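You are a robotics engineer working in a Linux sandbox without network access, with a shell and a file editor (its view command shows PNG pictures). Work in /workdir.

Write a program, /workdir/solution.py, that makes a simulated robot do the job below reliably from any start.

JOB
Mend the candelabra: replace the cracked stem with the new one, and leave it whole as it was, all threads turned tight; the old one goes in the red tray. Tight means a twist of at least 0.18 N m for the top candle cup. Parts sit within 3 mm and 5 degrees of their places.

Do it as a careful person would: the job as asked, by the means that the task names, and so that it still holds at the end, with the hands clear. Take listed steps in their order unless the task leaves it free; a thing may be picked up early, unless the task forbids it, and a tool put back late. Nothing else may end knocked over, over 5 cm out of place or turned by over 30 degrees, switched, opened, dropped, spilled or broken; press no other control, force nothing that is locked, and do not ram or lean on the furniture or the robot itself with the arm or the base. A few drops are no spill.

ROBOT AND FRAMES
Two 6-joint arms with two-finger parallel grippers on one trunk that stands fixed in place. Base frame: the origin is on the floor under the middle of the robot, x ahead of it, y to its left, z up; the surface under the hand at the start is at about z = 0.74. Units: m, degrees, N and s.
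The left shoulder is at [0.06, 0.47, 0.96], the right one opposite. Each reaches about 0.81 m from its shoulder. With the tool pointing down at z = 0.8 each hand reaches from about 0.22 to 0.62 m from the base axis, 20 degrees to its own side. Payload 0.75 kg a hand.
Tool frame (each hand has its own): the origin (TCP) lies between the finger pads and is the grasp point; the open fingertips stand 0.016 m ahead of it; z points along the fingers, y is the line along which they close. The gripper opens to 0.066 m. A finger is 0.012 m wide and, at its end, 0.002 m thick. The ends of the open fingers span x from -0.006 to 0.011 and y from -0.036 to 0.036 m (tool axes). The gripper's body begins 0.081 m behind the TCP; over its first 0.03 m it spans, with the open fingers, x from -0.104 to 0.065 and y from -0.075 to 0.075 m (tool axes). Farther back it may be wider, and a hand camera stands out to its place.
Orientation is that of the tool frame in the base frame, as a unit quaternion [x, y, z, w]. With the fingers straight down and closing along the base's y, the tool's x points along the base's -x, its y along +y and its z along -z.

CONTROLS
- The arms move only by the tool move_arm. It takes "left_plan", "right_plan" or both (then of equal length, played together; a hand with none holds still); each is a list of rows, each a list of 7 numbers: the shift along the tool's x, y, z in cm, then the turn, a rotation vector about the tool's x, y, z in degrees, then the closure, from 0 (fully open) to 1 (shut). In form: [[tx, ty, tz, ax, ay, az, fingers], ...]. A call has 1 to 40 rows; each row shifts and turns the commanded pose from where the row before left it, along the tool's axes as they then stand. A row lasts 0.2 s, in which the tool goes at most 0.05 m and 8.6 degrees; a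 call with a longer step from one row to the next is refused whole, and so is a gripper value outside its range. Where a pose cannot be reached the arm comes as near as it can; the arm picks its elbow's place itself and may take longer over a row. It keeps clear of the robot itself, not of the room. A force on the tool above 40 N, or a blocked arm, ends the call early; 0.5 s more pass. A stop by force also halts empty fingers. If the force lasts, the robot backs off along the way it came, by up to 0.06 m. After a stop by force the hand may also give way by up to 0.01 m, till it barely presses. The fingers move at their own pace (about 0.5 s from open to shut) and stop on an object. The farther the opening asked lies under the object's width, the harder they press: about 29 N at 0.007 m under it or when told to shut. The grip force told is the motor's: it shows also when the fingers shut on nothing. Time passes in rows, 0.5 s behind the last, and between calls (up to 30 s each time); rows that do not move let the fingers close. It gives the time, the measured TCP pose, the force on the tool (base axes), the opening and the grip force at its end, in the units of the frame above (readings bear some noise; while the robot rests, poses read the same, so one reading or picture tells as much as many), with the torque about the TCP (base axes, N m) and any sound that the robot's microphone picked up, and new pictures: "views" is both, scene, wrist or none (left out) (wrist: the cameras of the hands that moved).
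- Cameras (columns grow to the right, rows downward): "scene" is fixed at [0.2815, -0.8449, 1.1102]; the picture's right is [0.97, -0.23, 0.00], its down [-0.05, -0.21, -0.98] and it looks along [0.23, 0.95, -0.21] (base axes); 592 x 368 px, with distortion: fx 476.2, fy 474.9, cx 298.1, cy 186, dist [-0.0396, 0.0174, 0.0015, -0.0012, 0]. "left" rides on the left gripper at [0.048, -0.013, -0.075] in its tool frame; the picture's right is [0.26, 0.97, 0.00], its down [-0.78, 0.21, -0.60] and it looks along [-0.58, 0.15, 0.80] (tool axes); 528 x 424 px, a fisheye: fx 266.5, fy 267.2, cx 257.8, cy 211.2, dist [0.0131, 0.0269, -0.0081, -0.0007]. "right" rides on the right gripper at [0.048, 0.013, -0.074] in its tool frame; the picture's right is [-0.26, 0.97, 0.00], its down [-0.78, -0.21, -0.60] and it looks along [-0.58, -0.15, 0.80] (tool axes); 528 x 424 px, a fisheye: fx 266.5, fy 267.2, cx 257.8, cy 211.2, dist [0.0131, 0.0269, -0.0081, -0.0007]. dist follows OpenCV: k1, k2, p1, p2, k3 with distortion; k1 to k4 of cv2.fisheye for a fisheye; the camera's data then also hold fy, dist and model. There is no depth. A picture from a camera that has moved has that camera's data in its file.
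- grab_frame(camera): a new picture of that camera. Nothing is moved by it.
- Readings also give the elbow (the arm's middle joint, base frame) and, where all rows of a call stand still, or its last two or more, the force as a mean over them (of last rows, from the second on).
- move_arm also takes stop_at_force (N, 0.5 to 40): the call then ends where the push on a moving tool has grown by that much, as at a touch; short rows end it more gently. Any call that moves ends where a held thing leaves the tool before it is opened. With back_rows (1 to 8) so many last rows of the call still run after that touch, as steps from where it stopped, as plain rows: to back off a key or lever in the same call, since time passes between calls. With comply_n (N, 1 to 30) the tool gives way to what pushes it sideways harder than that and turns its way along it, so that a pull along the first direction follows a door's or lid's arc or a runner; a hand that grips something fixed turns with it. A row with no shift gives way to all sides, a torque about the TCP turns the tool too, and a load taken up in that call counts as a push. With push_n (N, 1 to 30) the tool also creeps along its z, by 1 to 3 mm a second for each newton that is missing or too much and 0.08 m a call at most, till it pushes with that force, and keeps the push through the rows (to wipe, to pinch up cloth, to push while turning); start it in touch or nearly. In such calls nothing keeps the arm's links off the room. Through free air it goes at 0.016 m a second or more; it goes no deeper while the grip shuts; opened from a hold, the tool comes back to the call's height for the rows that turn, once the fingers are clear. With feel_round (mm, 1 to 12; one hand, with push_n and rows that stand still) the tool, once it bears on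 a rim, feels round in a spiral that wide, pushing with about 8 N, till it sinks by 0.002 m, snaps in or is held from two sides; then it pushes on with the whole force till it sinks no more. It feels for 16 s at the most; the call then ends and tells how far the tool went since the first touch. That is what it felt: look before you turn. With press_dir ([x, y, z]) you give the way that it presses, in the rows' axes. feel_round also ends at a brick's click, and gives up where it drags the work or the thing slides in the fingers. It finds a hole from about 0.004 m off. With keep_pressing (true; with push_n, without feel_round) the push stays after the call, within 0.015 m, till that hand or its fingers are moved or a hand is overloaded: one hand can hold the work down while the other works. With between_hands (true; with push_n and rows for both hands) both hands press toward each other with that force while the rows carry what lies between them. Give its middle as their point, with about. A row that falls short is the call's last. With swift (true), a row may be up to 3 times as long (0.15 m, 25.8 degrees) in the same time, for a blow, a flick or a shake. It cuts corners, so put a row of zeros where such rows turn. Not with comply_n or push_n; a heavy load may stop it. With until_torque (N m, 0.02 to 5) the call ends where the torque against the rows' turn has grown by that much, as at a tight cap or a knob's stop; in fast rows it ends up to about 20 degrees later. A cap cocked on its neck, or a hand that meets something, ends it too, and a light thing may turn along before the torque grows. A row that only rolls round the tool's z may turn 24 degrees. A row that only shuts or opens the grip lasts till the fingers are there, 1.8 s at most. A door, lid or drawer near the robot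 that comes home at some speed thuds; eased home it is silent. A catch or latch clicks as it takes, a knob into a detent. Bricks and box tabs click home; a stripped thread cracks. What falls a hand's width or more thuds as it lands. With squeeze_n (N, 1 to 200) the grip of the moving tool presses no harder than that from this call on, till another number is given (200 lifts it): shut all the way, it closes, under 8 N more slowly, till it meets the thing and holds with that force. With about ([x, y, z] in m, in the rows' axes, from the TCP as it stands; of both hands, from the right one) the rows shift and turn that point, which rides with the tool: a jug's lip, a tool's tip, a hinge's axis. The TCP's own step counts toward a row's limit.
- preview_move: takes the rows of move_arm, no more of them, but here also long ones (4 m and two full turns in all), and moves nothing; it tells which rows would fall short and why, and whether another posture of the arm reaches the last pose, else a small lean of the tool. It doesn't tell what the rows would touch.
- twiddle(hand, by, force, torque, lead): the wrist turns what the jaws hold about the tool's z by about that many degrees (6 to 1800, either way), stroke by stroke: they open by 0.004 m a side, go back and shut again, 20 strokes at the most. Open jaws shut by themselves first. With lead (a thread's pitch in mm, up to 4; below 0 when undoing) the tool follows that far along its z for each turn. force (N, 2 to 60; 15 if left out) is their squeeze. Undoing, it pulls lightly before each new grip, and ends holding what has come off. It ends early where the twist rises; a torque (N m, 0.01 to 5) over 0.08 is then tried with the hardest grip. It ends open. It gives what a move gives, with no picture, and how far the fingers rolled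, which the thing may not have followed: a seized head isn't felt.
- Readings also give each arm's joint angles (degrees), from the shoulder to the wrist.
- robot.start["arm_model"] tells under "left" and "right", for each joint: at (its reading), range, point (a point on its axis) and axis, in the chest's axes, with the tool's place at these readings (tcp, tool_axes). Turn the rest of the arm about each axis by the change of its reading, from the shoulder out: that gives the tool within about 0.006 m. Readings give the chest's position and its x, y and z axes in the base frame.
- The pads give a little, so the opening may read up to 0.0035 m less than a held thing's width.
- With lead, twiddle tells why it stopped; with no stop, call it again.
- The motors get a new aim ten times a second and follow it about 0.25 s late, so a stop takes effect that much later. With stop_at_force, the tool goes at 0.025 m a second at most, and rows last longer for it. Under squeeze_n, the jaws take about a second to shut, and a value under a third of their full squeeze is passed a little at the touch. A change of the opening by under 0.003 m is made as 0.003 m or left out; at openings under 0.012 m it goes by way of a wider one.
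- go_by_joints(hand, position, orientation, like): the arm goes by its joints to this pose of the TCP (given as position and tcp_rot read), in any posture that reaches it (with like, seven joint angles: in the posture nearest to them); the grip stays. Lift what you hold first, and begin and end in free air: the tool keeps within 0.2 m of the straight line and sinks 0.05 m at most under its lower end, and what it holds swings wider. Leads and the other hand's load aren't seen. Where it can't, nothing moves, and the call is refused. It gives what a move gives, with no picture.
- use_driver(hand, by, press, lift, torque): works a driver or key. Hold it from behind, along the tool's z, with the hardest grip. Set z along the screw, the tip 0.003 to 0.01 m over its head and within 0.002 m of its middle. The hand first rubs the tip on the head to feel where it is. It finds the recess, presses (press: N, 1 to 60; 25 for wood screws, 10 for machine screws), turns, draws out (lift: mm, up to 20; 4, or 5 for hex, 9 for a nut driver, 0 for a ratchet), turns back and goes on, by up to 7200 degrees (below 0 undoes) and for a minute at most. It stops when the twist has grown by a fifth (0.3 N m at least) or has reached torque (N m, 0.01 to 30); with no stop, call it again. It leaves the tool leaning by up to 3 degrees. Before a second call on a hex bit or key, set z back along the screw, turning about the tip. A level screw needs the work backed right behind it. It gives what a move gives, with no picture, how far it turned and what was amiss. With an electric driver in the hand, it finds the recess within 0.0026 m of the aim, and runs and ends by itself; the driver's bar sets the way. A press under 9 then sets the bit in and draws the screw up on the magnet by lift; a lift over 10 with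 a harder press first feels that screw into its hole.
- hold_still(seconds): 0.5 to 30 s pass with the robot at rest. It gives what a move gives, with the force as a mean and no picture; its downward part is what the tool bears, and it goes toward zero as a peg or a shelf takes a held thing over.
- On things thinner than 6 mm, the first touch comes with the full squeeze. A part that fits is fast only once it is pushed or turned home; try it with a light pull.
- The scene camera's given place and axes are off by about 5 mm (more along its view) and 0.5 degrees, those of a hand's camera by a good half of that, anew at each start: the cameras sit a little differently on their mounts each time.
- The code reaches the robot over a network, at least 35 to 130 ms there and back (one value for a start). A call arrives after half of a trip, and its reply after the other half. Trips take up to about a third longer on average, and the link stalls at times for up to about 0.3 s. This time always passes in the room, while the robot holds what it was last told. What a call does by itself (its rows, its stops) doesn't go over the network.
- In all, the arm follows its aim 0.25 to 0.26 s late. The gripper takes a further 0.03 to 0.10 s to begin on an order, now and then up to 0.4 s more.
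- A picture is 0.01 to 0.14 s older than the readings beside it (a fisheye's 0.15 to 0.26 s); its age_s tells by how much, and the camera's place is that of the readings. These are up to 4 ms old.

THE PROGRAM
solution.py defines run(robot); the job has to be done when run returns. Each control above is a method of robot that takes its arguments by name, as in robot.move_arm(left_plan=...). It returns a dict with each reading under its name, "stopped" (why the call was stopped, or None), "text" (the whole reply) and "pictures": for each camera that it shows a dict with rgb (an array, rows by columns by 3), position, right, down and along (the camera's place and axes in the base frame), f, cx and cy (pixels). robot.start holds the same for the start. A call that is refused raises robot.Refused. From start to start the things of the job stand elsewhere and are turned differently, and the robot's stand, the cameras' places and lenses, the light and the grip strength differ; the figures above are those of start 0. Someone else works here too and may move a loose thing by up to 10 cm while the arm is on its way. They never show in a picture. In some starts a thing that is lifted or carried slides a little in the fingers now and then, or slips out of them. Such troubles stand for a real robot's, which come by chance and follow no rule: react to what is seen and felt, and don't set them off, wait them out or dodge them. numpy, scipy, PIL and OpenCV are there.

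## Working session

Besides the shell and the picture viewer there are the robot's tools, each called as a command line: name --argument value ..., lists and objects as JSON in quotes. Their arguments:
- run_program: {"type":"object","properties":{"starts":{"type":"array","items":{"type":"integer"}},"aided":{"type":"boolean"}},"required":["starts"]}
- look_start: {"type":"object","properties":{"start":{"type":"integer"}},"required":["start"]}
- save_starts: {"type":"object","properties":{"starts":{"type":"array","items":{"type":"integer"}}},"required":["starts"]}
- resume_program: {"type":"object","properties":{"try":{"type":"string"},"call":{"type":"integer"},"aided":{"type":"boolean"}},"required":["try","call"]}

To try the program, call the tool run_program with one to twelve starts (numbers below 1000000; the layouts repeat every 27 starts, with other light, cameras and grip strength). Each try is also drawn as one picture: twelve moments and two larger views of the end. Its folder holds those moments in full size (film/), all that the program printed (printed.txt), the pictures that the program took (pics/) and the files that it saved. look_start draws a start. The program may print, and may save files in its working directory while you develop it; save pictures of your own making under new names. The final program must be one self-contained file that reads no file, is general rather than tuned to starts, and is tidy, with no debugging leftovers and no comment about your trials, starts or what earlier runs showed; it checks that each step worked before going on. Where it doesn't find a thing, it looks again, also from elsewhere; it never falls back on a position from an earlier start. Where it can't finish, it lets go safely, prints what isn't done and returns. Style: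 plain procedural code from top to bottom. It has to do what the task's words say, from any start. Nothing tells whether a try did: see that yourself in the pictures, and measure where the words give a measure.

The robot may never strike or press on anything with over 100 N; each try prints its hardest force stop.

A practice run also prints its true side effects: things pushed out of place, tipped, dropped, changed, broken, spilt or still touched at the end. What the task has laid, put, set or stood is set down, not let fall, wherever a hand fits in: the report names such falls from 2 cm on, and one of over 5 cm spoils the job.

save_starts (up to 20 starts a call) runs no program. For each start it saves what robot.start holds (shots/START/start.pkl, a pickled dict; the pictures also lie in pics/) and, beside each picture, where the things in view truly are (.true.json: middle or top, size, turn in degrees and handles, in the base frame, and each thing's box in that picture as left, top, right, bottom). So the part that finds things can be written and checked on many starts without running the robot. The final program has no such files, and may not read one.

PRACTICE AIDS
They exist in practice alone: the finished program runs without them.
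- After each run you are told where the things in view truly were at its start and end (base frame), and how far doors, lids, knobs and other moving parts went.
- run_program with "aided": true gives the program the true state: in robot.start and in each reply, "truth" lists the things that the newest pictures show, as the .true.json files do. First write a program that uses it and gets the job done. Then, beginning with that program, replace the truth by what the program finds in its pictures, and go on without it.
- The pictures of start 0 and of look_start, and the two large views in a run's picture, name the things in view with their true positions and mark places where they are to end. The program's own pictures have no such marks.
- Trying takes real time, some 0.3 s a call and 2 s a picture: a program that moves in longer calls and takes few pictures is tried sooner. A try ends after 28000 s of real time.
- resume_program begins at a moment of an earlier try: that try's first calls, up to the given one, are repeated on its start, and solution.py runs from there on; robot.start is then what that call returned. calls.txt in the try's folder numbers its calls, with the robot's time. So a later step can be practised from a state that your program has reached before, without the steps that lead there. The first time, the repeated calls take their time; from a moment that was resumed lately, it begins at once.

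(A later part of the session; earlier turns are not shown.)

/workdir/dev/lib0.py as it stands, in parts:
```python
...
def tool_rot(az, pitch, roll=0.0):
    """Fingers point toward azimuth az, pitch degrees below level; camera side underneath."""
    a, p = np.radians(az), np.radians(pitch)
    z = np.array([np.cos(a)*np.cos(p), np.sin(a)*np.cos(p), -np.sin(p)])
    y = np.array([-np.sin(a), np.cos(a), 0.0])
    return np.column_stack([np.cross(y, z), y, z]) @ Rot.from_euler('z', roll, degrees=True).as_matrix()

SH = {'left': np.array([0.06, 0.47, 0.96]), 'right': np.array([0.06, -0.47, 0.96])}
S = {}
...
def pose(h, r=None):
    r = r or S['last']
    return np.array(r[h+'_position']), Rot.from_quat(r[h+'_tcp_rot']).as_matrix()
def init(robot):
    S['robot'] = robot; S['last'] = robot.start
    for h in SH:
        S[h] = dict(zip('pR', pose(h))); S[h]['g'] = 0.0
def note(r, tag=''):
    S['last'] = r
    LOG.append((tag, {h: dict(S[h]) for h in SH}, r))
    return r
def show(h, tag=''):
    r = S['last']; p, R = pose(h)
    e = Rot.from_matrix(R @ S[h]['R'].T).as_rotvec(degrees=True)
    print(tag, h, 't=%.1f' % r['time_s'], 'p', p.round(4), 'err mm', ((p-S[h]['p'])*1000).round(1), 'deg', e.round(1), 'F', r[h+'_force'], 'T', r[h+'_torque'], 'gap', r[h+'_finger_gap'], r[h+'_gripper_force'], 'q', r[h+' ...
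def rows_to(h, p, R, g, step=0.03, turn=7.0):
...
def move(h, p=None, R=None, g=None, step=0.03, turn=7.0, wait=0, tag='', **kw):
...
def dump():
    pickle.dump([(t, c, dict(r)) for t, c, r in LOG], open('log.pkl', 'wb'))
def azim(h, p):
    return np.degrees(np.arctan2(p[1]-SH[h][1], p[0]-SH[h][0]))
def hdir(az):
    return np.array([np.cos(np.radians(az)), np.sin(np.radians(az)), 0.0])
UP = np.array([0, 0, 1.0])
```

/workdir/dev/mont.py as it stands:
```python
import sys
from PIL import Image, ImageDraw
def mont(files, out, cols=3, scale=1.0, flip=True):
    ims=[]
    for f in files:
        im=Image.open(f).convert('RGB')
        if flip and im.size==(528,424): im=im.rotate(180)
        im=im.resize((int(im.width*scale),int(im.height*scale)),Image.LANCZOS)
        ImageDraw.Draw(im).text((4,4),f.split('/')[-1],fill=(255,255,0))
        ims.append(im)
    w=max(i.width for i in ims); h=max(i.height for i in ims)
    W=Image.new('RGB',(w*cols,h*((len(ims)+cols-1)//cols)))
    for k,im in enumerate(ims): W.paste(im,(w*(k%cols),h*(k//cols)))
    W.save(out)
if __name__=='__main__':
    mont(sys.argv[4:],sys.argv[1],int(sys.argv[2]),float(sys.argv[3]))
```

```bash
cd /workdir; cat > dev/lib1.py <<'EOF'
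L1, A1, L2, L3 = np.hypot(0.0596, 0.3), np.arctan2(0.0596, 0.3), 0.30, 0.1997
SIGN = {'left': np.array([-1, 1, 1, -1, 1, -1.]), 'right': np.ones(6)}
def rx(a): c, s = np.cos(a), np.sin(a); return np.array([[1,0,0],[0,c,-s],[0,s,c]])
def ry(a): c, s = np.cos(a), np.sin(a); return np.array([[c,0,s],[0,1,0],[-s,0,c]])
def rz(a): c, s = np.cos(a), np.sin(a); return np.array([[c,-s,0],[s,c,0],[0,0,1]])
def fk(h, q):
    a = np.radians(q)
    R = rz(a[0]) @ ry(a[1]); p = SH[h] + R @ [0.0596, 0, 0.3]
    R = R @ ry(a[2]-np.pi/2); p = p + R[:, 0]*L2
    R = R @ rx(a[3]) @ ry(a[4]) @ rx(a[5])
    return p + R[:, 0]*L3, R @ ry(np.pi/2)
def ik(h, p, R):
    w = p - R[:, 2]*L3 - SH[h]
    q0 = np.arctan2(w[1], w[0]); d = np.linalg.norm(w); el = np.arctan2(w[2], np.hypot(w[0], w[1]))
    q1 = np.pi/2 - A1 - el - np.arccos(np.clip((L1*L1+d*d-L2*L2)/(2*L1*d), -1, 1))
    q2 = np.pi - np.arccos(np.clip((L1*L1+L2*L2-d*d)/(2*L1*L2), -1, 1)) + A1
    W = (rz(q0) @ ry(q1+q2-np.pi/2)).T @ R @ ry(-np.pi/2)
    q3 = np.arctan2(W[1, 0], -W[2, 0])
    q3 = (q3 + np.pi/2) % np.pi - np.pi/2
    V = rx(q3).T @ W
    return np.degrees([q0, q1, q2, q3, np.arctan2(-V[2, 0], V[0, 0]), np.arctan2(-V[1, 2], V[1, 1])])
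def jac(h, q):
    p, R = fk(h, q); Jm = np.zeros((6, 6))
    for i in range(6):
        p2, R2 = fk(h, q + 0.01*np.eye(6)[i]); Jm[:, i] = np.r_[p2-p, Rot.from_matrix(R2@R.T).as_rotvec()]/0.01
    return Jm
def joints(h, r=None):
    r = r or S['last']
    q = np.array(r[h+'_joint angles'])[[0, 1, 3, 4, 5, 6]]*SIGN[h]
    p, R = pose(h, r); pf, Rf = fk(h, q)
    w = np.r_[[1/0.0001]*3, [1/0.0008]*3]
    A = np.vstack([jac(h, q)*w[:, None], np.eye(6)/0.035])
    b = np.r_[np.r_[p-pf, Rot.from_matrix(R@Rf.T).as_rotvec()]*w, np.zeros(6)]
    return q + np.linalg.lstsq(A, b, rcond=None)[0]
def play(h, qs, g=None, tag='', **kw):
    c = S[h]; p, R = c['p'], c['R']; g = c['g'] if g is None else g; rows = []
    for q in qs:
        p2, R2 = fk(h, np.array(q, float))
        rows.append([float(v) for v in [*(R.T@(p2-p)*100), *Rot.from_matrix(R.T@R2).as_rotvec(degrees=True), g]]); p, R = p2, R2
    while rows:
        r = S['robot'].move_arm(**{h+'_plan': rows[:40]}, **kw); rows = rows[40:]
    S[h] = dict(p=p, R=R, g=g)
    return note(r, tag)
EOF
cat > dev/e2.py <<'EOF'
def run(robot):
    init(robot)
    np.set_printoptions(suppress=True, precision=2, linewidth=200)
    h = 'left'
    rng = np.random.default_rng(0)
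    move('right', [0.3, -0.25, 1.07], tool_rot(45, 70))
    t0 = time.time()
    for rad, pitch in [(0.50, 55), (0.60, 85)]:
        p = SH[h]*[1, 1, 0] + hdir(-25)*rad + UP*0.96
        move(h, p, tool_rot(-25, pitch), wait=2)
        q0 = ik(h, S[h]['p'], S[h]['R']); print(q0, joints(h))
        for k in list(range(1, 11)) + list(range(9, -11, -1)) + list(range(-9, 1)):
            q = q0 + k*0.2*np.array([0.5, 1, 1, 1, 1, 1])
            r = play(h, [q, q], tag='tri%d' % pitch)
        for s in [1, 2, 4, 8]:
            r = note(robot.hold_still(seconds=s), 'hold'); print('hold', joints(h)-q0)
        for amp in [0.5, 1.0, 1.5]:
          for hold in [1, 2]:
            for t in range(3):
                d = rng.choice([-1, 1], 6)*2.0
                play(h, [q0+d/2, q0+d, q0+d, q0+d/2, q0, q0, q0]); e0 = joints(h)-q0
                qs = []
                for k in range(12):
                    qs += [q0 + (-1)**k*amp*(1-k/12)*np.array([0.5, 1, 1, 1, 1, 1])]*hold
                play(h, qs+[q0], tag='dith')
                print('dither', amp, hold, d, e0, joints(h)-q0)
    print('real', time.time()-t0)
    dump()
EOF
cat dev/lib0.py dev/lib1.py dev/e2.py > solution.py
```

```text
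(no output)
```

run_program --starts '[1,2]'

```text
start 1: the program crashed; ended at 138 s after 72 calls; force stops 0; side effects: none; picture: runs/004_start1/film.png
truly, at the start (base frame, m): candelabra foot middle [0.434, 0.086, 0.833], turned -5.0 degrees; new stem middle [0.514, 0.266, 0.773], turned -85.0 degrees; brass collar middle [0.434, 0.086, 0.84], turned -5.0 degrees; brass arm piece middle [0.434, 0.086, 0.87], turned -5.0 degrees; white china ball middle [0.434, 0.086, 0.887], turned -5.0 degrees; brass drip pan middle [0.434, 0.086, 0.909], turned -5.0 degrees; top candle cup middle [0.434, 0.086, 0.933], turned -5.0 degrees; cracked stem middle [0.434, 0.086, 0.8], turned -5.0 degrees; scrap tray top [0.49, -0.119, 0.744], turned -76.0 degrees; red tray middle [0.49, -0.119, 0.754], turned -76.0 degrees; cedar block middle [0.295, -0.385, 0.779], turned -73.0 degrees; folded grey shorts middle [0.336, -0.382, 0.763], turned -89.0 degrees; brush middle [0.37, -0.385, 0.784], turned -88.0 degrees; folded black shorts middle [0.323, -0.392, 0.747], turned -91.0 degrees
truly, at the end (base frame, m): candelabra foot middle [0.434, 0.086, 0.833], turned -5.0 degrees; new stem middle [0.514, 0.266, 0.773], turned -85.0 degrees; brass collar middle [0.434, 0.086, 0.84], turned -5.0 degrees; brass arm piece middle [0.434, 0.086, 0.87], turned -5.0 degrees; white china ball middle [0.434, 0.086, 0.887], turned -5.0 degrees; brass drip pan middle [0.434, 0.086, 0.909], turned -5.0 degrees; top candle cup middle [0.434, 0.086, 0.933], turned -5.0 degrees; cracked stem middle [0.434, 0.086, 0.8], turned -5.0 degrees; scrap tray top [0.49, -0.119, 0.744], turned -76.0 degrees; box leaflet middle [0.779, 0.345, 0.873], turned -90.0 degrees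; cedar block middle [0.295, -0.385, 0.779], turned -73.0 degrees; brush middle [0.37, -0.385, 0.784], turned -88.0 degrees; folded grey shorts middle [0.336, -0.382, 0.763], turned -89.0 degrees; blue shorts middle [0.571, 0.53, 0.775], its own corners (two of the hem, then the upper outer ends) [[0.522, 0.546, 0.745], [0.564, 0.43, 0.745], [0.605, 0.478, 0.745], [0.602, 0.523, 0.745]], the middle of its top edge [0.665, 0.559, 0.749], 26% lying open; tub middle [0.567, 0.53, 0.777], turned -90.0 degrees; folded black shorts middle [0.323, -0.392, 0.747], turned -91.0 degrees
0.6 -1.2  4.3] deg [-0.5 -0.   0.1] F [0.7, -0.5, 2.3] T [0.08, 0.08, -0.01] gap 0.066 0.1 q [25.0, 9.6, 0.0, 103.6, 0.5, 31.5, -0.2] None
[-25.    10.06 103.8    0.    31.13  -0.  ] [-25.03   9.64 103.6   -0.55  31.49   0.15]
hold [-0.09 -0.42 -0.09 -0.61 -0.06  0.38]
hold [-0.07 -0.37 -0.02 -0.61 -0.06  0.38]
hold [-0.08 -0.33  0.07 -0.55 -0.08  0.35]
hold [-0.07 -0.25  0.21 -0.53 -0.15  0.35]
dither 0.5 1 [ 2.  2.  2. -2. -2. -2.] [ 0.39  0.96  0.6  -1.22  0.07  0.67] [-0.    0.89  0.09 -0.88  0.48  0.42]
dither 0.5 1 [-2. -2. -2.  2.  2.  2.] [-0.25 -0.16 -0.58  0.01  0.58 -0.19] [-0.    0.13 -0.14 -0.88  0.13  0.73]
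dither 0.5 1 [2. 2. 2. 2. 2. 2.] [ 0.42  1.23 -0.02 -1.33  0.25  1.26] [ 0.08  0.78  0.02 -0.73 -0.05  0.17]
dither 0.5 2 [ 2.  2. -2.  2.  2. -2.] [ 0.3   1.06 -0.22 -0.52  0.12  0.37] [ 0.03  0.5   0.28 -0.43 -0.04 -0.02]
dither 0.5 2 [-2.  2.  2. -2.  2.  2.] [-0.05  0.94  0.78 -0.71  0.03  0.58] [-0.07  0.72  0.03 -0.42  0.09 -0.12]
dither 0.5 2 [ 2. -2. -2.  2. -2.  2.] [-0.03 -0.32 -0.4  -0.58 -0.15  0.12] [ 0.21  0.07  0.37 -0.7  -0.45  0.29]
dither 1.0 1 [-2. -2. -2. -2. -2. -2.] [ 0.01 -0.22 -0.19 -0.79 -0.55  0.42] [ 0.26  0.33  0.38 -0.99 -0.06  0.89]
dither 1.0 1 [-2. -2. -2.  2.  2.  2.] [-0.05 -0.38 -0.07 -0.71 -0.32  0.48] [ 0.19  0.2   0.4  -1.01 -0.34  0.8 ]
dither 1.0 1 [-2.  2.  2. -2. -2.  2.] [ 0.07  1.04  0.72 -0.81 -0.32  0.46] [ 0.13  0.65  0.41 -1.2  -0.03  0.81]
dither 1.0 2 [ 2.  2. -2.  2.  2.  2.] [ 0.39  1.15 -0.62 -1.32  0.54  1.01] [ 0.05  0.11  0.6  -0.42 -0.33 -0.04]
dither 1.0 2 [ 2.  2.  2. -2.  2. -2.] [ 0.27  1.13  0.51 -1.13  0.06  0.68] [-0.08  0.67  0.15 -0.59 -0.19  0.  ]
dither 1.0 2 [ 2.  2.  2.  2. -2. -2.] [ 0.12  1.04  0.67 -0.69 -0.33  0.21] [ 0.05  0.01  0.45 -0.82 -0.25  0.51]
Traceback (most recent call last):
  File "solution.py", line 128, in run
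    play(h, qs+[q0], tag='dith')
    ~~~~^^^^^^^^^^^^^^^^^^^^^^^^
  File "solution.py", line 101, in play
    r = S['robot'].move_arm(**{h+'_plan': rows[:40]}, **kw); rows = rows[40:]
Refused: row 2 steps farther than a row can; nothing moved

start 2: the program crashed; ended at 143 s after 72 calls; force stops 0; side effects: none; picture: runs/004_start2/film.png
truly, at the start (base frame, m): candelabra foot middle [0.449, 0.038, 0.833], turned -14.0 degrees; new stem middle [0.484, 0.286, 0.773], turned -74.0 degrees; brass collar middle [0.449, 0.038, 0.84], turned -14.0 degrees; brass arm piece middle [0.449, 0.038, 0.87], turned -14.0 degrees; white china ball middle [0.449, 0.038, 0.887], turned -14.0 degrees; brass drip pan middle [0.449, 0.038, 0.909], turned -14.0 degrees; top candle cup middle [0.449, 0.038, 0.933], turned -14.0 degrees; cracked stem middle [0.449, 0.038, 0.8], turned -14.0 degrees; scrap tray top [0.521, -0.115, 0.744], turned -91.0 degrees; brush middle [0.37, -0.385, 0.784], turned -88.0 degrees; cedar block middle [0.295, -0.385, 0.779], turned -73.0 degrees; red tray middle [0.521, -0.115, 0.754], turned -91.0 degrees; folded grey shorts middle [0.336, -0.382, 0.763], turned -89.0 degrees; folded black shorts middle [0.323, -0.392, 0.747], turned -91.0 degrees; green t-shirt middle [0.57, -0.351, 0.776], its own corners (two of the hem, then the upper outer ends) [[0.491, -0.355, 0.745], [0.563, -0.347, 0.745], [0.619, -0.449, 0.745], [0.515, -0.274, 0.745]], the middle of its top edge [0.654, -0.374, 0.749], 21% lying open; white tray middle [0.567, -0.36, 0.765], turned -90.0 degrees
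truly, at the end (base frame, m): candelabra foot middle [0.449, 0.038, 0.833], turned -14.0 degrees; new stem middle [0.484, 0.286, 0.773], turned -74.0 degrees; brass collar middle [0.449, 0.038, 0.84], turned -14.0 degrees; brass arm piece middle [0.449, 0.038, 0.87], turned -14.0 degrees; white china ball middle [0.449, 0.038, 0.887], turned -14.0 degrees; brass drip pan middle [0.449, 0.038, 0.909], turned -14.0 degrees; top candle cup middle [0.449, 0.038, 0.933], turned -14.0 degrees; cracked stem middle [0.449, 0.038, 0.8], turned -14.0 degrees; scrap tray top [0.521, -0.115, 0.744], turned -91.0 degrees; box leaflet middle [0.779, 0.345, 0.873], turned -90.0 degrees; cedar block middle [0.295, -0.385, 0.779], turned -73.0 degrees; brush middle [0.37, -0.385, 0.784], turned -88.0 degrees; folded grey shorts middle [0.336, -0.382, 0.763], turned -89.0 degrees; blue shorts middle [0.571, 0.53, 0.775], its own corners (two of the hem, then the upper outer ends) [[0.522, 0.546, 0.745], [0.564, 0.43, 0.745], [0.605, 0.478, 0.745], [0.602, 0.523, 0.745]], the middle of its top edge [0.665, 0.559, 0.749], 26% lying open; tub middle [0.567, 0.53, 0.777], turned -90.0 degrees; folded black shorts middle [0.323, -0.392, 0.747], turned -91.0 degrees
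[ 0.4 -0.3  6.2] deg [-0.5 -0.2  0.3] F [-0.5, -0.1, 2.0] T [0.08, 0.12, 0.0] gap 0.066 0.1 q [25.0, 9.6, 0.0, 103.3, 0.1, 31.9, 0.2] None
[-25.    10.06 103.8    0.    31.13  -0.  ] [-24.98   9.59 103.28  -0.15  31.86  -0.24]
hold [-0.   -0.37 -0.21 -0.8  -0.08  0.48]
hold [ 0.   -0.35 -0.13 -0.82 -0.05  0.48]
hold [ 0.02 -0.27 -0.07 -0.83  0.07  0.48]
hold [ 0.04 -0.19  0.01 -0.81  0.07  0.48]
dither 0.5 1 [ 2.  2.  2. -2. -2. -2.] [ 0.15  1.14  0.37 -0.49  0.27  0.2 ] [ 0.15  0.71  0.23 -0.69  0.4   0.6 ]
dither 0.5 1 [-2. -2. -2.  2.  2.  2.] [ 0.05 -0.42 -0.41 -0.41  0.55  0.19] [ 0.14 -0.03 -0.08 -0.61  0.26  0.28]
dither 0.5 1 [2. 2. 2. 2. 2. 2.] [ 0.18  1.02  0.69 -1.1   0.15  0.9 ] [ 0.07  0.83  0.29 -0.93  0.28  0.59]
dither 0.5 2 [ 2.  2. -2.  2.  2. -2.] [ 0.32  0.97 -0.11 -0.7   0.15  0.69] [ 0.09  0.51  0.19 -0.81  0.05  0.59]
dither 0.5 2 [-2.  2.  2. -2.  2.  2.] [ 0.17  1.19  0.51 -1.24  0.03  0.88] [ 0.26  0.64  0.24 -1.23 -0.07  1.18]
dither 0.5 2 [ 2. -2. -2.  2. -2.  2.] [ 0.14 -0.44 -0.2  -0.9  -0.23  0.89] [ 0.03  0.04  0.22 -0.61 -0.03  0.29]
dither 1.0 1 [-2. -2. -2. -2. -2. -2.] [ 0.13 -0.56 -0.02 -1.3  -0.28  0.8 ] [ 0.14  0.01  0.51 -0.35 -0.41  0.05]
dither 1.0 1 [-2. -2. -2.  2.  2.  2.] [ 0.09 -0.58  0.1  -0.63 -0.27  0.58] [ 0.2   0.11  0.32 -1.21 -0.11  1.17]
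dither 1.0 1 [-2.  2.  2. -2. -2.  2.] [ 0.17  0.96  0.61 -1.11 -0.13  0.9 ] [ 0.2   0.54  0.31 -0.89 -0.13  0.71]
dither 1.0 2 [ 2.  2. -2.  2.  2.  2.] [ 0.18  0.89  0.05 -0.55 -0.07  0.58] [ 0.12  0.2   0.27 -0.91 -0.35  0.59]
dither 1.0 2 [ 2.  2.  2. -2.  2. -2.] [ 0.3   0.84  0.82 -1.23  0.27  0.67] [ 0.07  0.14  0.31 -0.73  0.05  0.49]
dither 1.0 2 [ 2.  2.  2.  2. -2. -2.] [ 0.2   0.86  0.76 -0.52 -0.16  0.29] [ 0.02  0.28  0.26 -0.5  -0.17  0.19]
Traceback (most recent call last):
  File "solution.py", line 128, in run
    play(h, qs+[q0], tag='dith')
    ~~~~^^^^^^^^^^^^^^^^^^^^^^^^
  File "solution.py", line 101, in play
    r = S['robot'].move_arm(**{h+'_plan': rows[:40]}, **kw); rows = rows[40:]
Refused: row 2 steps farther than a row can; nothing moved
```

```bash
cd /workdir; cat >> dev/lib1.py <<'EOF'
import sys, traceback
def run(robot):
    out = sys.stdout; sys.stdout = open('out.txt', 'w', buffering=1)
    np.set_printoptions(suppress=True, precision=3, linewidth=200)
    t0 = time.time()
    try:
        init(robot); main(robot)
    except Exception:
        out.write(traceback.format_exc()[-600:])
    finally:
        dump(); sys.stdout = out; print('real %.0f s' % (time.time()-t0))
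def truth(name, r=None):
    r = r or S['last']
    return next((t for t in r.get('truth', []) if t['name'] == name), None)
EOF
cat > dev/e3.py <<'EOF'
def main(robot):
    h = 'left'
    c = np.array(truth('candelabra foot')['centre'])*[1, 1, 0]
    move('right', [0.3, -0.25, 1.07], tool_rot(45, 70))
    p = SH[h]*[1, 1, 0] + hdir(-25)*0.52 + UP*0.98
    move(h, p, tool_rot(-25, 55), wait=2)
    q0 = ik(h, S[h]['p'], S[h]['R']); print(q0, joints(h))
    t0 = time.time()
    for k in list(range(1, 9)) + list(range(7, -9, -1)) + list(range(-7, 5)):
        q = q0 + k*0.2*np.array([0.5, 1, 1, 1, 1, 1])
        r = play(h, [q], tag='tri')
        print('tri', '%.1f' % (k*0.2), (joints(h)-q0).round(2), r['left_force'])
    print('real', time.time()-t0); t0 = time.time()
    for h in ['left', 'right']:
        az = azim(h, c)
        for back, side, z, daz, pitch, roll, g in [
            (0.06, 0, 1.03, 0, 88, 0, 0), (0.0, 0, 1.0, 0, 90, 0, 0), (0, 0, 1.0, 0, 90, 60, 0), (0, 0, 1.0, 0, 90, 120, 0), (0, 0, 1.0, 0, 90, 60, 0), (0, 0, 1.0, 0, 90, -60, 0), (0, 0, 1.0, 0, 90, -120, 0),
            (0.02, 0, 1.0, 0, 70, 0, 0), (0.08, 0, 0.98, 0, 55, 0, 0), (0.08, 0.06, 0.98, -30, 55, 0, 0), (0.08, 0, 0.98, 0, 55, 0, 0), (0.08, -0.06, 0.98, 30, 55, 0, 0), (0.08, 0, 0.98, 0, 55, 0, 0),
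            (0.14, 0, 0.92, 0, 55, 0, 0), (0.14, 0, 0.88, 0, 36, 0, 0), (0.14, 0, 0.82, 0, 30, 0, 0), (0.14, 0, 0.88, 0, 36, 0, 0), (0.14, 0, 0.9, 0, 36, 30, 0), (0.14, 0, 0.9, 0, 36, -30, 0), (0.22, 0, 0.9, 0, 50, 0, 0), (0.22, 0, 0.9, 0, 40, 0, 0.5), (0.22, 0, 0.96, 0, 40, 0, 1)]:
            move(h, c - hdir(az)*back + hdir(az+90)*side + UP*z, tool_rot(az+daz, pitch, roll), g=g, wait=2+2*(g > 0), views='wrist', tag='cal')
        move(h, c - hdir(az)*0.24 + UP*1.05, tool_rot(az, 70), g=0)
    print('real', time.time()-t0)
EOF
cat dev/lib0.py dev/lib1.py dev/e3.py > solution.py
```

```text
(no output)
```

run_program --starts '[2]' --aided true

```text
start 2: the program ran to its end; ended at 136 s after 84 calls; force stops 0; side effects: none; picture: runs/005_start2/film.png
truly, at the start (base frame, m): candelabra foot middle [0.449, 0.038, 0.833], turned -14.0 degrees; new stem middle [0.484, 0.286, 0.773], turned -74.0 degrees; brass collar middle [0.449, 0.038, 0.84], turned -14.0 degrees; brass arm piece middle [0.449, 0.038, 0.87], turned -14.0 degrees; white china ball middle [0.449, 0.038, 0.887], turned -14.0 degrees; brass drip pan middle [0.449, 0.038, 0.909], turned -14.0 degrees; top candle cup middle [0.449, 0.038, 0.933], turned -14.0 degrees; cracked stem middle [0.449, 0.038, 0.8], turned -14.0 degrees; scrap tray top [0.521, -0.115, 0.744], turned -91.0 degrees; brush middle [0.37, -0.385, 0.784], turned -88.0 degrees; cedar block middle [0.295, -0.385, 0.779], turned -73.0 degrees; red tray middle [0.521, -0.115, 0.754], turned -91.0 degrees; folded grey shorts middle [0.336, -0.382, 0.763], turned -89.0 degrees; folded black shorts middle [0.323, -0.392, 0.747], turned -91.0 degrees; green t-shirt middle [0.57, -0.351, 0.776],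 its own corners (two of the hem, then the upper outer ends) [[0.491, -0.355, 0.745], [0.563, -0.347, 0.745], [0.619, -0.449, 0.745], [0.515, -0.274, 0.745]], the middle of its top edge [0.654, -0.374, 0.749], 21% lying open; white tray middle [0.567, -0.36, 0.765], turned -90.0 degrees
truly, at the end (base frame, m): candelabra foot middle [0.449, 0.038, 0.833], turned -14.0 degrees; new stem middle [0.484, 0.286, 0.773], turned -74.0 degrees; brass collar middle [0.449, 0.038, 0.84], turned -14.0 degrees; brass arm piece middle [0.449, 0.038, 0.87], turned -14.0 degrees; white china ball middle [0.449, 0.038, 0.887], turned -14.0 degrees; brass drip pan middle [0.449, 0.038, 0.909], turned -14.0 degrees; top candle cup middle [0.449, 0.038, 0.933], turned -14.0 degrees; cracked stem middle [0.449, 0.038, 0.8], turned -14.0 degrees; scrap tray top [0.521, -0.115, 0.744], turned -91.0 degrees; cedar block middle [0.295, -0.385, 0.779], turned -73.0 degrees; folded grey shorts middle [0.336, -0.382, 0.763], turned -89.0 degrees; brush middle [0.37, -0.385, 0.784], turned -88.0 degrees; folded black shorts middle [0.323, -0.392, 0.747], turned -91.0 degrees; red tray middle [0.521, -0.115, 0.754], turned -91.0 degrees; cedar ring middle [0.335, 0.555, 0.79], turned -81.0 degrees; green t-shirt middle [0.57, -0.351, 0.776], its own corners (two of the hem, then the upper outer ends) [[0.491, -0.355, 0.745], [0.563, -0.347, 0.745], [0.619, -0.449, 0.745], [0.515, -0.274, 0.745]], the middle of its top edge [0.654, -0.374, 0.749], 21% lying open
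real 185 s
```

```bash
cd /workdir; grep -E "^(tri|real)" runs/005_start2/out.txt; P=runs/005_start2/pics; python3 dev/mont.py dev/m.png 6 0.55 $(ls $P/*_left.png | tail -22)
```

```text
tri 0.2 [ 0.13 -0.2  -0.17 -0.71  0.6   0.99] [0.2, -0.2, 0.3]
tri 0.4 [ 0.24 -0.15  0.04 -0.39  0.66  1.08] [-0.4, 0.7, 1.9]
tri 0.6 [ 0.38  0.03  0.42 -0.53  0.77  1.47] [-1.4, 0.3, 0.8]
tri 0.8 [ 0.42  0.29  0.49 -0.16  0.86  1.55] [-0.2, 0.5, 1.4]
tri 1.0 [0.49 0.6  0.79 0.22 1.28 1.71] [-1.1, 0.4, 0.8]
tri 1.2 [0.79 0.78 0.78 0.07 1.38 2.16] [-0.5, 0.9, 1.4]
tri 1.4 [0.78 0.9  1.21 0.59 1.38 2.1 ] [0.7, -1.0, 2.0]
tri 1.6 [0.83 1.41 1.24 0.97 2.18 2.08] [-1.4, 0.7, 0.9]
tri 1.4 [0.8  1.43 1.23 0.95 1.87 1.58] [0.3, -0.1, 0.8]
tri 1.2 [0.84 1.45 1.21 0.52 1.86 1.68] [-1.2, 1.4, -0.6]
tri 1.0 [0.83 1.43 1.2  0.12 1.35 1.69] [1.1, -0.7, -1.3]
tri 0.8 [ 0.72  1.41  1.15 -0.04  1.17  1.57] [1.0, -1.4, -0.4]
tri 0.6 [ 0.67  1.46  0.78 -0.3   1.14  1.62] [-1.4, 0.0, -1.7]
tri 0.4 [ 0.39  1.4   0.78 -0.13  0.86  0.49] [2.2, -1.5, -2.3]
tri 0.2 [ 0.35  1.36  0.51 -0.37  0.89  0.42] [0.1, 0.2, -2.3]
tri 0.0 [ 0.26  1.16  0.48 -0.61  0.56  0.38] [0.8, -0.3, -2.5]
tri -0.2 [ 0.15  0.81  0.4  -0.61  0.38  0.28] [0.5, 0.0, -1.9]
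tri -0.4 [ 0.04  0.81 -0.07 -0.71  0.37  0.2 ] [0.8, -0.7, -2.2]
tri -0.6 [-0.03  0.6  -0.31 -1.03  0.03 -0.42] [0.9, 0.2, -2.7]
tri -0.8 [-0.16  0.31 -0.38 -1.05 -0.23 -0.55] [1.0, -0.9, -1.8]
tri -1.0 [-0.19  0.04 -0.49 -1.81 -0.52 -0.4 ] [1.7, -0.8, -1.6]
tri -1.2 [-0.28 -0.17 -0.65 -1.79 -0.82 -0.52] [1.8, -0.9, -1.4]
tri -1.4 [-0.4  -0.28 -0.77 -1.81 -1.05 -0.62] [0.9, -0.5, -1.2]
tri -1.6 [-0.45 -0.5  -1.17 -1.99 -1.12 -1.4 ] [1.7, -1.5, -1.1]
tri -1.4 [-0.51 -0.56 -1.2  -2.11 -1.22 -0.9 ] [1.8, -1.5, -0.7]
tri -1.2 [-0.52 -0.59 -1.15 -1.77 -0.71 -1.18] [-0.1, -0.2, -2.3]
tri -1.0 [-0.47 -0.59 -1.16 -1.79 -0.73 -0.41] [2.2, -1.4, -0.1]
tri -0.8 [-0.29 -0.6  -1.09 -1.79 -0.72 -0.08] [2.9, -2.1, 0.6]
tri -0.6 [-0.24 -0.59 -0.76 -1.3  -0.53 -0.2 ] [2.3, -0.5, 0.1]
tri -0.4 [-0.13 -0.6  -0.5  -1.4  -0.36  0.2 ] [1.4, -1.2, 0.6]
tri -0.2 [-0.09 -0.58 -0.5  -1.04  0.07  0.16] [0.0, -0.2, 1.6]
tri 0.0 [-0.02 -0.57 -0.26 -0.75  0.18  0.18] [0.2, -0.4, 0.3]
tri 0.2 [ 0.03 -0.32  0.04 -0.32  0.3   0.19] [0.2, -0.2, 2.0]
tri 0.4 [ 0.07 -0.08  0.13  0.09  0.47  0.19] [0.2, 0.0, 1.4]
tri 0.6 [ 0.29  0.19  0.18 -0.19  0.76  0.9 ] [-0.4, 0.0, 2.0]
tri 0.8 [0.36 0.27 0.49 0.07 0.85 1.17] [0.4, -0.5, 1.4]
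real 35.41413760185242
real 145.27329206466675
```

View /workdir/dev/m.png

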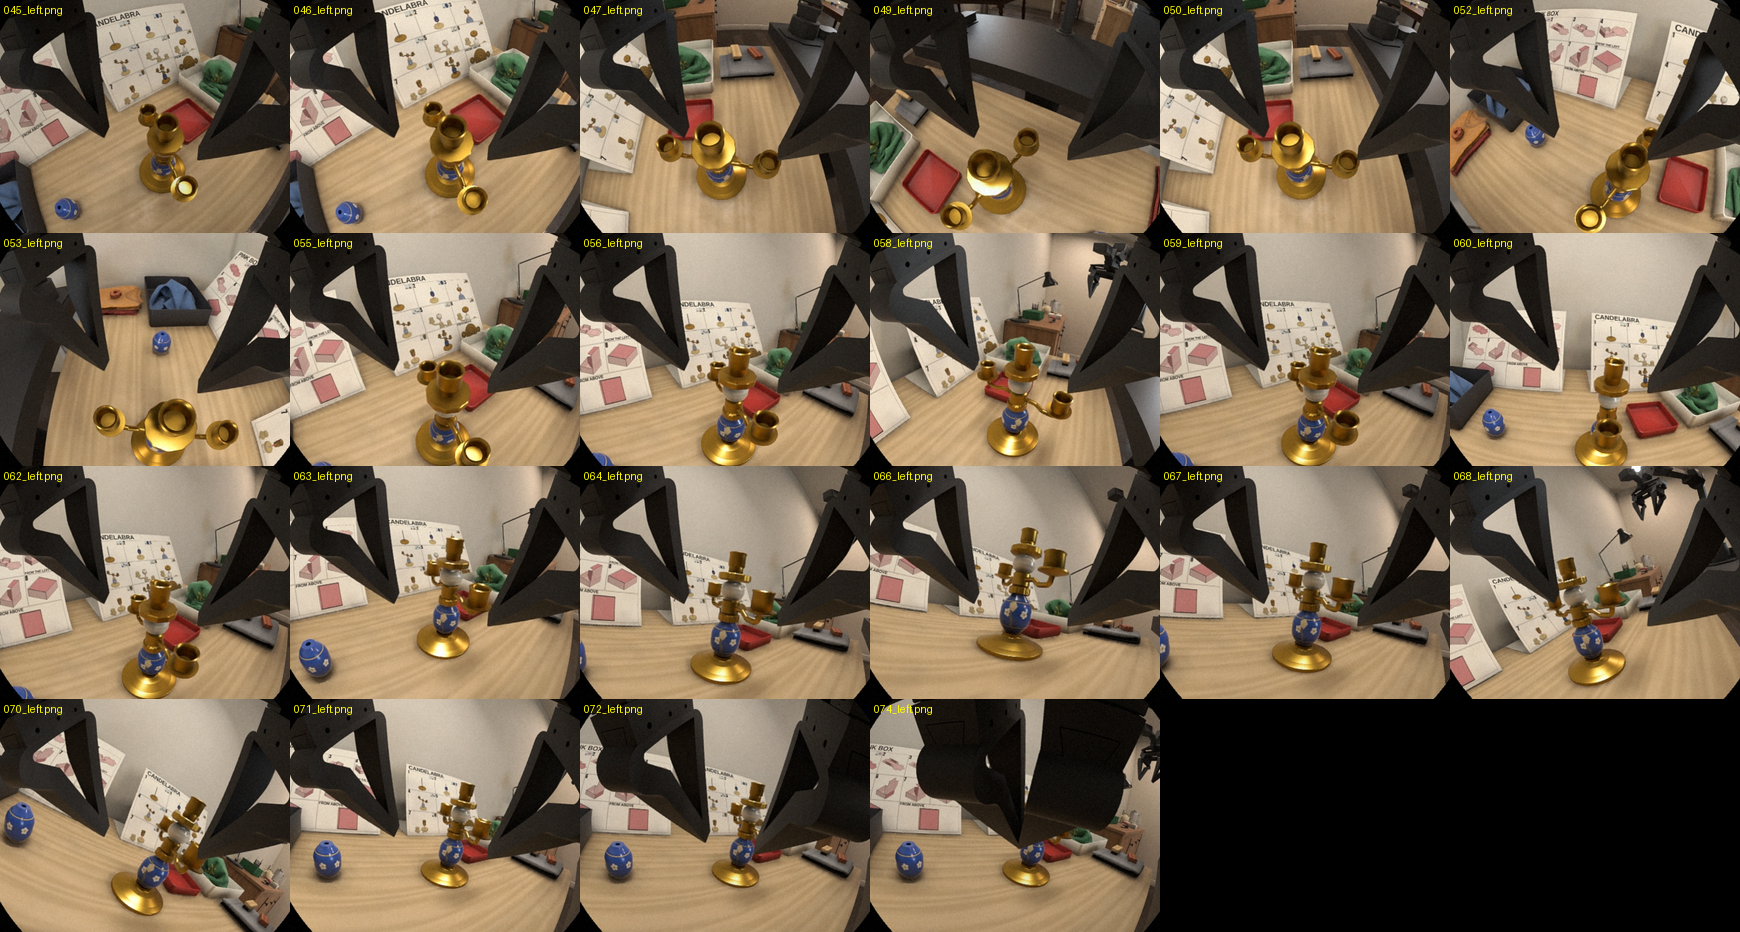

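```bash
cd /workdir; cat > dev/ba.py <<'EOF'
import sys, pickle, numpy as np, cv2
exec(open('dev/lib0.py').read()); exec(open('dev/lib1.py').read())
from scipy.optimize import least_squares
from scipy import sparse
from scipy.sparse.linalg import spsolve
np.set_printoptions(suppress=True, precision=3, linewidth=200)
def proj(pic, X):
    r = np.hypot(X[..., 0], X[..., 1]) + 1e-12; th = np.arctan2(r, X[..., 2]); k = pic['dist']; t2 = th*th
    s = th*(1+t2*(k[0]+t2*(k[1]+t2*(k[2]+t2*k[3]))))/r
    return np.stack([pic['cx']+pic['f']*s*X[..., 0], pic['cy']+pic['fy']*s*X[..., 1]], -1)
def rays(pic, uv):
    x = (uv[..., 0]-pic['cx'])/pic['f']; y = (uv[..., 1]-pic['cy'])/pic['fy']; d = np.hypot(x, y)+1e-12; th = d.copy(); k = pic['dist']
    for _ in range(10):
        t2 = th*th; th = d/(1+t2*(k[0]+t2*(k[1]+t2*(k[2]+t2*k[3]))))
    return np.stack([np.sin(th)*x/d, np.sin(th)*y/d, np.cos(th)], -1)
def camR(pic):
    u, _, v = np.linalg.svd(np.column_stack([pic['right'], pic['down'], pic['along']])); return u@v
if __name__ == '__main__':
    L = pickle.load(open(sys.argv[1]+'/log.pkl', 'rb'))
    V = []
    for t, c, r in L:
        if t == 'cal':
            for h, pic in r['pictures'].items():
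                V.append(dict(h=h, pic=pic, q=joints(h, r), qc=ik(h, c[h]['p'], c[h]['R']), p=np.array(pic['position']), R=camR(pic), gap=r[h+'_finger_gap']))
    sift = cv2.SIFT_create(contrastThreshold=0.02)
    for v in V:
        g = cv2.cvtColor(v['pic']['rgb'], cv2.COLOR_RGB2GRAY)
        hsv = cv2.cvtColor(v['pic']['rgb'], cv2.COLOR_RGB2HSV)
        dark = cv2.morphologyEx((cv2.GaussianBlur(hsv[..., 2], (0, 0), 1) < 60).astype(np.uint8), cv2.MORPH_OPEN, np.ones((5, 5)))
        m = 1-cv2.dilate(dark, np.ones((13, 13)))
        kp, d = sift.detectAndCompute(g, m)
        keep = [i for i, k in enumerate(kp) if k.size < 9]
        v['uv'] = np.array([kp[i].pt for i in keep])-0.25; d = d[keep]; v['d'] = np.sqrt(d/d.sum(1, keepdims=True)); v['ray'] = rays(v['pic'], v['uv'])
    par = {}
    def find(a):
        while par.setdefault(a, a) != a: a = par[a]
        return a
    for i in range(len(V)):
        for j in range(i):
            D = 2-2*V[i]['d']@V[j]['d'].T; o = np.argsort(D, 1)[:, :2]; a = np.arange(len(D))
            ok = (D[a, o[:, 0]] < 0.55*D[a, o[:, 1]]) & (D.argmin(0)[o[:, 0]] == a)
            a, b = a[ok], o[ok, 0]
            if len(a) < 15: continue
            x1, x2 = V[i]['ray'][a], V[j]['ray'][b]
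            E, inl = cv2.findEssentialMat(x1[:, :2]/x1[:, 2:], x2[:, :2]/x2[:, 2:], np.eye(3), cv2.RANSAC, 0.999, 0.004)
            if inl is None or inl.sum() < 14: continue
            for aa, bb in zip(a[inl.ravel() > 0], b[inl.ravel() > 0]): par[find((i, aa))] = find((j, bb))
    T = {}
    for k in list(par): T.setdefault(find(k), []).append(k)
    T = [t for t in T.values() if len(t) >= 4 and len(set(k[0] for k in t)) == len(t)]
    X = []; T2 = []
    for t in T:
        A = np.zeros((3, 3)); b = np.zeros(3)
        for i, a in t:
            d = V[i]['R']@V[i]['ray'][a]; M = np.eye(3)-np.outer(d, d)*0.999; A += M; b += M@(V[i]['p']+0.5*d)
        x = np.linalg.solve(A, b)
        if all((x-V[i]['p'])@(V[i]['R']@V[i]['ray'][a]) > 0.08 for i, a in t): X.append(x); T2.append(t)
    X = np.array(X); ci = np.array([i for t in T2 for i, a in t]); pi = np.array([n for n, t in enumerate(T2) for _ in t]); ob = np.array([V[i]['ray'][a] for t in T2 for i, a in t])
    print(len(X), len(ci), np.bincount(ci))
    P = np.array([v['p'] for v in V]); R = np.array([v['R'] for v in V]); n = len(V); P0 = P.copy(); R0 = R.copy()
    def skew(d):
        K = np.zeros(d.shape+(3,)); K[:, 0, 1] = -d[:, 2]; K[:, 0, 2] = d[:, 1]; K[:, 1, 2] = -d[:, 0]; return K-K.transpose(0, 2, 1)
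    for it in range(60):
        D = X[pi]-P[ci]; dist = np.linalg.norm(D, axis=1); d = D/dist[:, None]; o = np.einsum('nij,nj->ni', R[ci], ob)
        res = (d-o)*267; e = np.linalg.norm(res, axis=1); sc = max(0.5, 20*0.85**it); w = 1/np.sqrt(1+(e/sc)**2)/sc
        M = (np.eye(3)-d[:, :, None]*d[:, None, :])/dist[:, None, None]*267
        Jb = np.concatenate([-M, skew(o)*267, M], 2)*w[:, None, None]
        cols = np.concatenate([ci[:, None]*6+np.arange(6), 6*n+pi[:, None]*3+np.arange(3)], 1)
        Jm = sparse.csr_matrix((Jb.ravel(), (np.repeat(np.arange(3*len(ci)), 9), np.repeat(cols, 3, 0).ravel())), shape=(3*len(ci), 6*n+3*len(X)))
        pw = np.r_[np.tile([1/0.02**2]*3+[1/0.1**2]*3, n), np.full(3*len(X), 1/0.05**2)]
        pr = np.r_[np.hstack([P-P0, Rot.from_matrix(R@R0.transpose(0, 2, 1)).as_rotvec()]).ravel(), np.zeros(3*len(X))]
        dx = -spsolve((Jm.T@Jm+sparse.diags(pw)).tocsc(), Jm.T@(res*w[:, None]).ravel()+pw*pr)
        c = dx[:6*n].reshape(n, 6); P += c[:, :3]; R = Rot.from_rotvec(c[:, 3:]).as_matrix()@R; X += dx[6*n:].reshape(-1, 3)
    print('median px', np.median(e), (e < 1.5).mean())
    for i, v in enumerate(V):
        v['pt'], v['Rt'], v['n'] = P[i], R[i], int(((ci == i) & (e < 1.5)).sum()); del v['d']
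    pickle.dump((V, X, ci[e < 1.5], pi[e < 1.5], ob[e < 1.5]), open(sys.argv[1]+'/ba.pkl', 'wb'))
    for v in V:
        A = rz(np.radians(v['q'][0])).T
        print(v['h'][0], '%3d' % v['n'], v['q'].round(0), (A@(v['pt']-v['p'])*1000).round(1), (A@Rot.from_matrix(v['Rt']@v['R'].T).as_rotvec(degrees=True)).round(2))
EOF
time python3 dev/ba.py runs/005_start2
```

```text
904 6647 [233 251  67   0  76 143  53 233 196  53 205 148 214 112 127  71 102 100 122 113 114 104 277 274 246  51 245  81  14 272 287 187 270  92 276 176 149  79 144 112 128 159 144 147]
median px 0.23426062391919397 0.918760343011885
l 225 [-48.  35.  44.   0.  99.   0.] [9.7 8.9 1.2] [ 0.98  3.46 -2.11]
l 236 [-48.  51.  16.   0. 112.  -0.] [ 5.5  6.6 -3.9] [ 0.68  4.54 -1.58]
l  62 [-48.  51.  18.  -0. 111.  60.] [ 9.5  3.  -1.4] [ 0.4   3.67 -1.49]
l   0 [-48.  52.  16.   0. 112. 120.] [0. 0. 0.] [0. 0. 0.]
l  69 [-48.  53.  14.   0. 113.  60.] [ 8.4  3.2 -2.1] [ 0.32  3.64 -1.42]
l 131 [-48.  53.  13.  -0. 113. -60.] [-2.4  3.2 -4.4] [ 1.4   2.92 -1.46]
l  47 [ -48.   51.   19.   -0.  110. -120.] [-0.7 -1.3 -5.6] [ 1.03  3.89 -1.63]
l 221 [-48.  22.  73.   0.  65.  -0.] [8.4 8.8 1.6] [ 1.51  3.47 -2.85]
l 183 [-48.   3. 107.   0.  34.  -0.] [8.1 7.8 4.7] [ 1.71  3.48 -3.41]
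l  41 [-30.   8. 100. -34.  51.  65.] [11.1  2.2  1.7] [ 1.5   3.24 -4.24]
l 194 [-48.   3. 107.  -0.  34.   0.] [8.3 7.7 4.6] [ 1.7   3.49 -3.46]
l 134 [-66.   8. 100.  33.  51. -64.] [ 4.6 10.1  8.8] [ 1.53  3.43 -2.3 ]
l 202 [-48.   3. 107.  -0.  34.   0.] [8.1 7.7 4.5] [ 1.74  3.49 -3.44]
l  99 [-48.  -2. 126.  -1.  20.   1.] [6.2 5.6 7.4] [ 1.37  3.47 -4.1 ]
l 116 [-48.   4. 141.  -1. -20.   0.] [ 4.2 -0.7  7.6] [ 1.09  3.45 -4.36]
l  59 [-48.  20. 144.  -0. -45.   0.] [ 1.4 -5.5  7.3] [ 0.46  3.69 -4.07]
l  92 [-48.   5. 142.   0. -21.  -0.] [ 3.8 -1.   7.7] [ 0.93  3.45 -4.42]
l  83 [-48.   1. 141.   0. -16.  30.] [ 7.5 -1.3  8.8] [ 1.07  3.5  -4.42]
l 110 [-48.   1. 141.  -1. -16. -29.] [ 2.1 -0.5  5.1] [ 1.22  3.55 -4.17]
l 100 [-48. -10. 146.  29.  -1. -38.] [5.5 4.4 8.8] [ 1.72  3.03 -3.61]
l 101 [-48. -10. 146.  31.  -1. -39.] [5.5 4.9 9. ] [ 1.97  3.22 -3.61]
l  96 [-48. -10. 146.  33.  -1. -41.] [5.  5.6 8.9] [ 2.22  3.48 -3.61]
r 254 [ 52.  48.  18.  -0. 109.   0.] [ -0.9   5.3 -10.1] [-4.83  5.08  1.67]
r 254 [ 52.  49.  17.  -0. 110.   0.] [-2.3  5.4 -5.7] [-4.61  3.88  1.51]
r 227 [ 52.  49.  18.  -0. 110.  60.] [ 3.7  9.8 -8. ] [-4.98  2.73  1.48]
r  34 [ 52.  50.  18.  -0. 109. 120.] [15.7 -1.6 -0.1] [-3.41  3.85  1.49]
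r 229 [ 52.  49.  16.  -0. 110.  60.] [  4.1  10.  -11.2] [-4.96  2.95  1.28]
r  71 [ 52.  50.  17.  -0. 110. -60.] [-4.   1.3  1.8] [-4.7   2.47  1.36]
r  13 [  52.   50.   15.   -0.  111. -120.] [-3.2  0.3 -2.5] [-4.68  1.98  0.7 ]
r 254 [52. 20. 73. -0. 64.  0.] [-1.1 -0.9 -1.1] [-6.22  2.55  5.45]
r 262 [ 52.   2. 107.  -1.  33.   1.] [-2.7  1.  -4.1] [-6.82  2.03  6.81]
r 169 [ 70.   7. 100. -35.  50.  66.] [1.9 3.6 1.7] [-6.39  2.64  6.2 ]
r 257 [ 52.   2. 107.  -0.  33.   0.] [-3.   0.6 -4.1] [-6.84  1.98  6.85]
r  72 [ 34.   6. 100.  35.  50. -66.] [-3.  -4.5 -9.3] [-6.56  1.28  6.88]
r 263 [ 52.   2. 107.  -0.  33.   0.] [-2.8  1.  -4.1] [-6.81  2.01  6.78]
r 157 [ 52.  -3. 126.  -1.  19.   1.] [-4.7  2.5 -1. ] [-6.02  2.01  8.36]
r 134 [ 52.   3. 141.   0. -22.  -1.] [-7.5 17.6 -3.5] [-3.97  1.92 10.17]
r  75 [ 52.  20. 143.   1. -47.  -1.] [-9.6 24.3 -2.7] [-2.82  1.82 10.4 ]
r 136 [ 52.   4. 142.   1. -23.  -1.] [-7.8 15.5 -3.2] [-4.52  1.93  9.82]
r 101 [ 52.  -0. 141.   2. -18.  28.] [-8.6 17.7 -2.7] [-5.04  2.03  9.4 ]
r 116 [ 52.  -0. 141.   2. -18. -31.] [-3.3 10.5 -2.4] [-4.93  1.92  9.49]
r 151 [ 52. -12. 146.  33.  -1. -38.] [-4.7  3.2 -1.9] [-5.22  1.84  9.59]
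r 136 [ 52. -12. 147.  37.  -1. -42.] [-5.3  4.2 -1.5] [-4.94  1.92  9.43]
r 141 [ 52. -13. 147.  38.  -1. -44.] [-4.8  3.7 -2.8] [-5.09  1.8   9.49]
real	0m42.639s
user	0m52.171s
sys	0m1.609s
```

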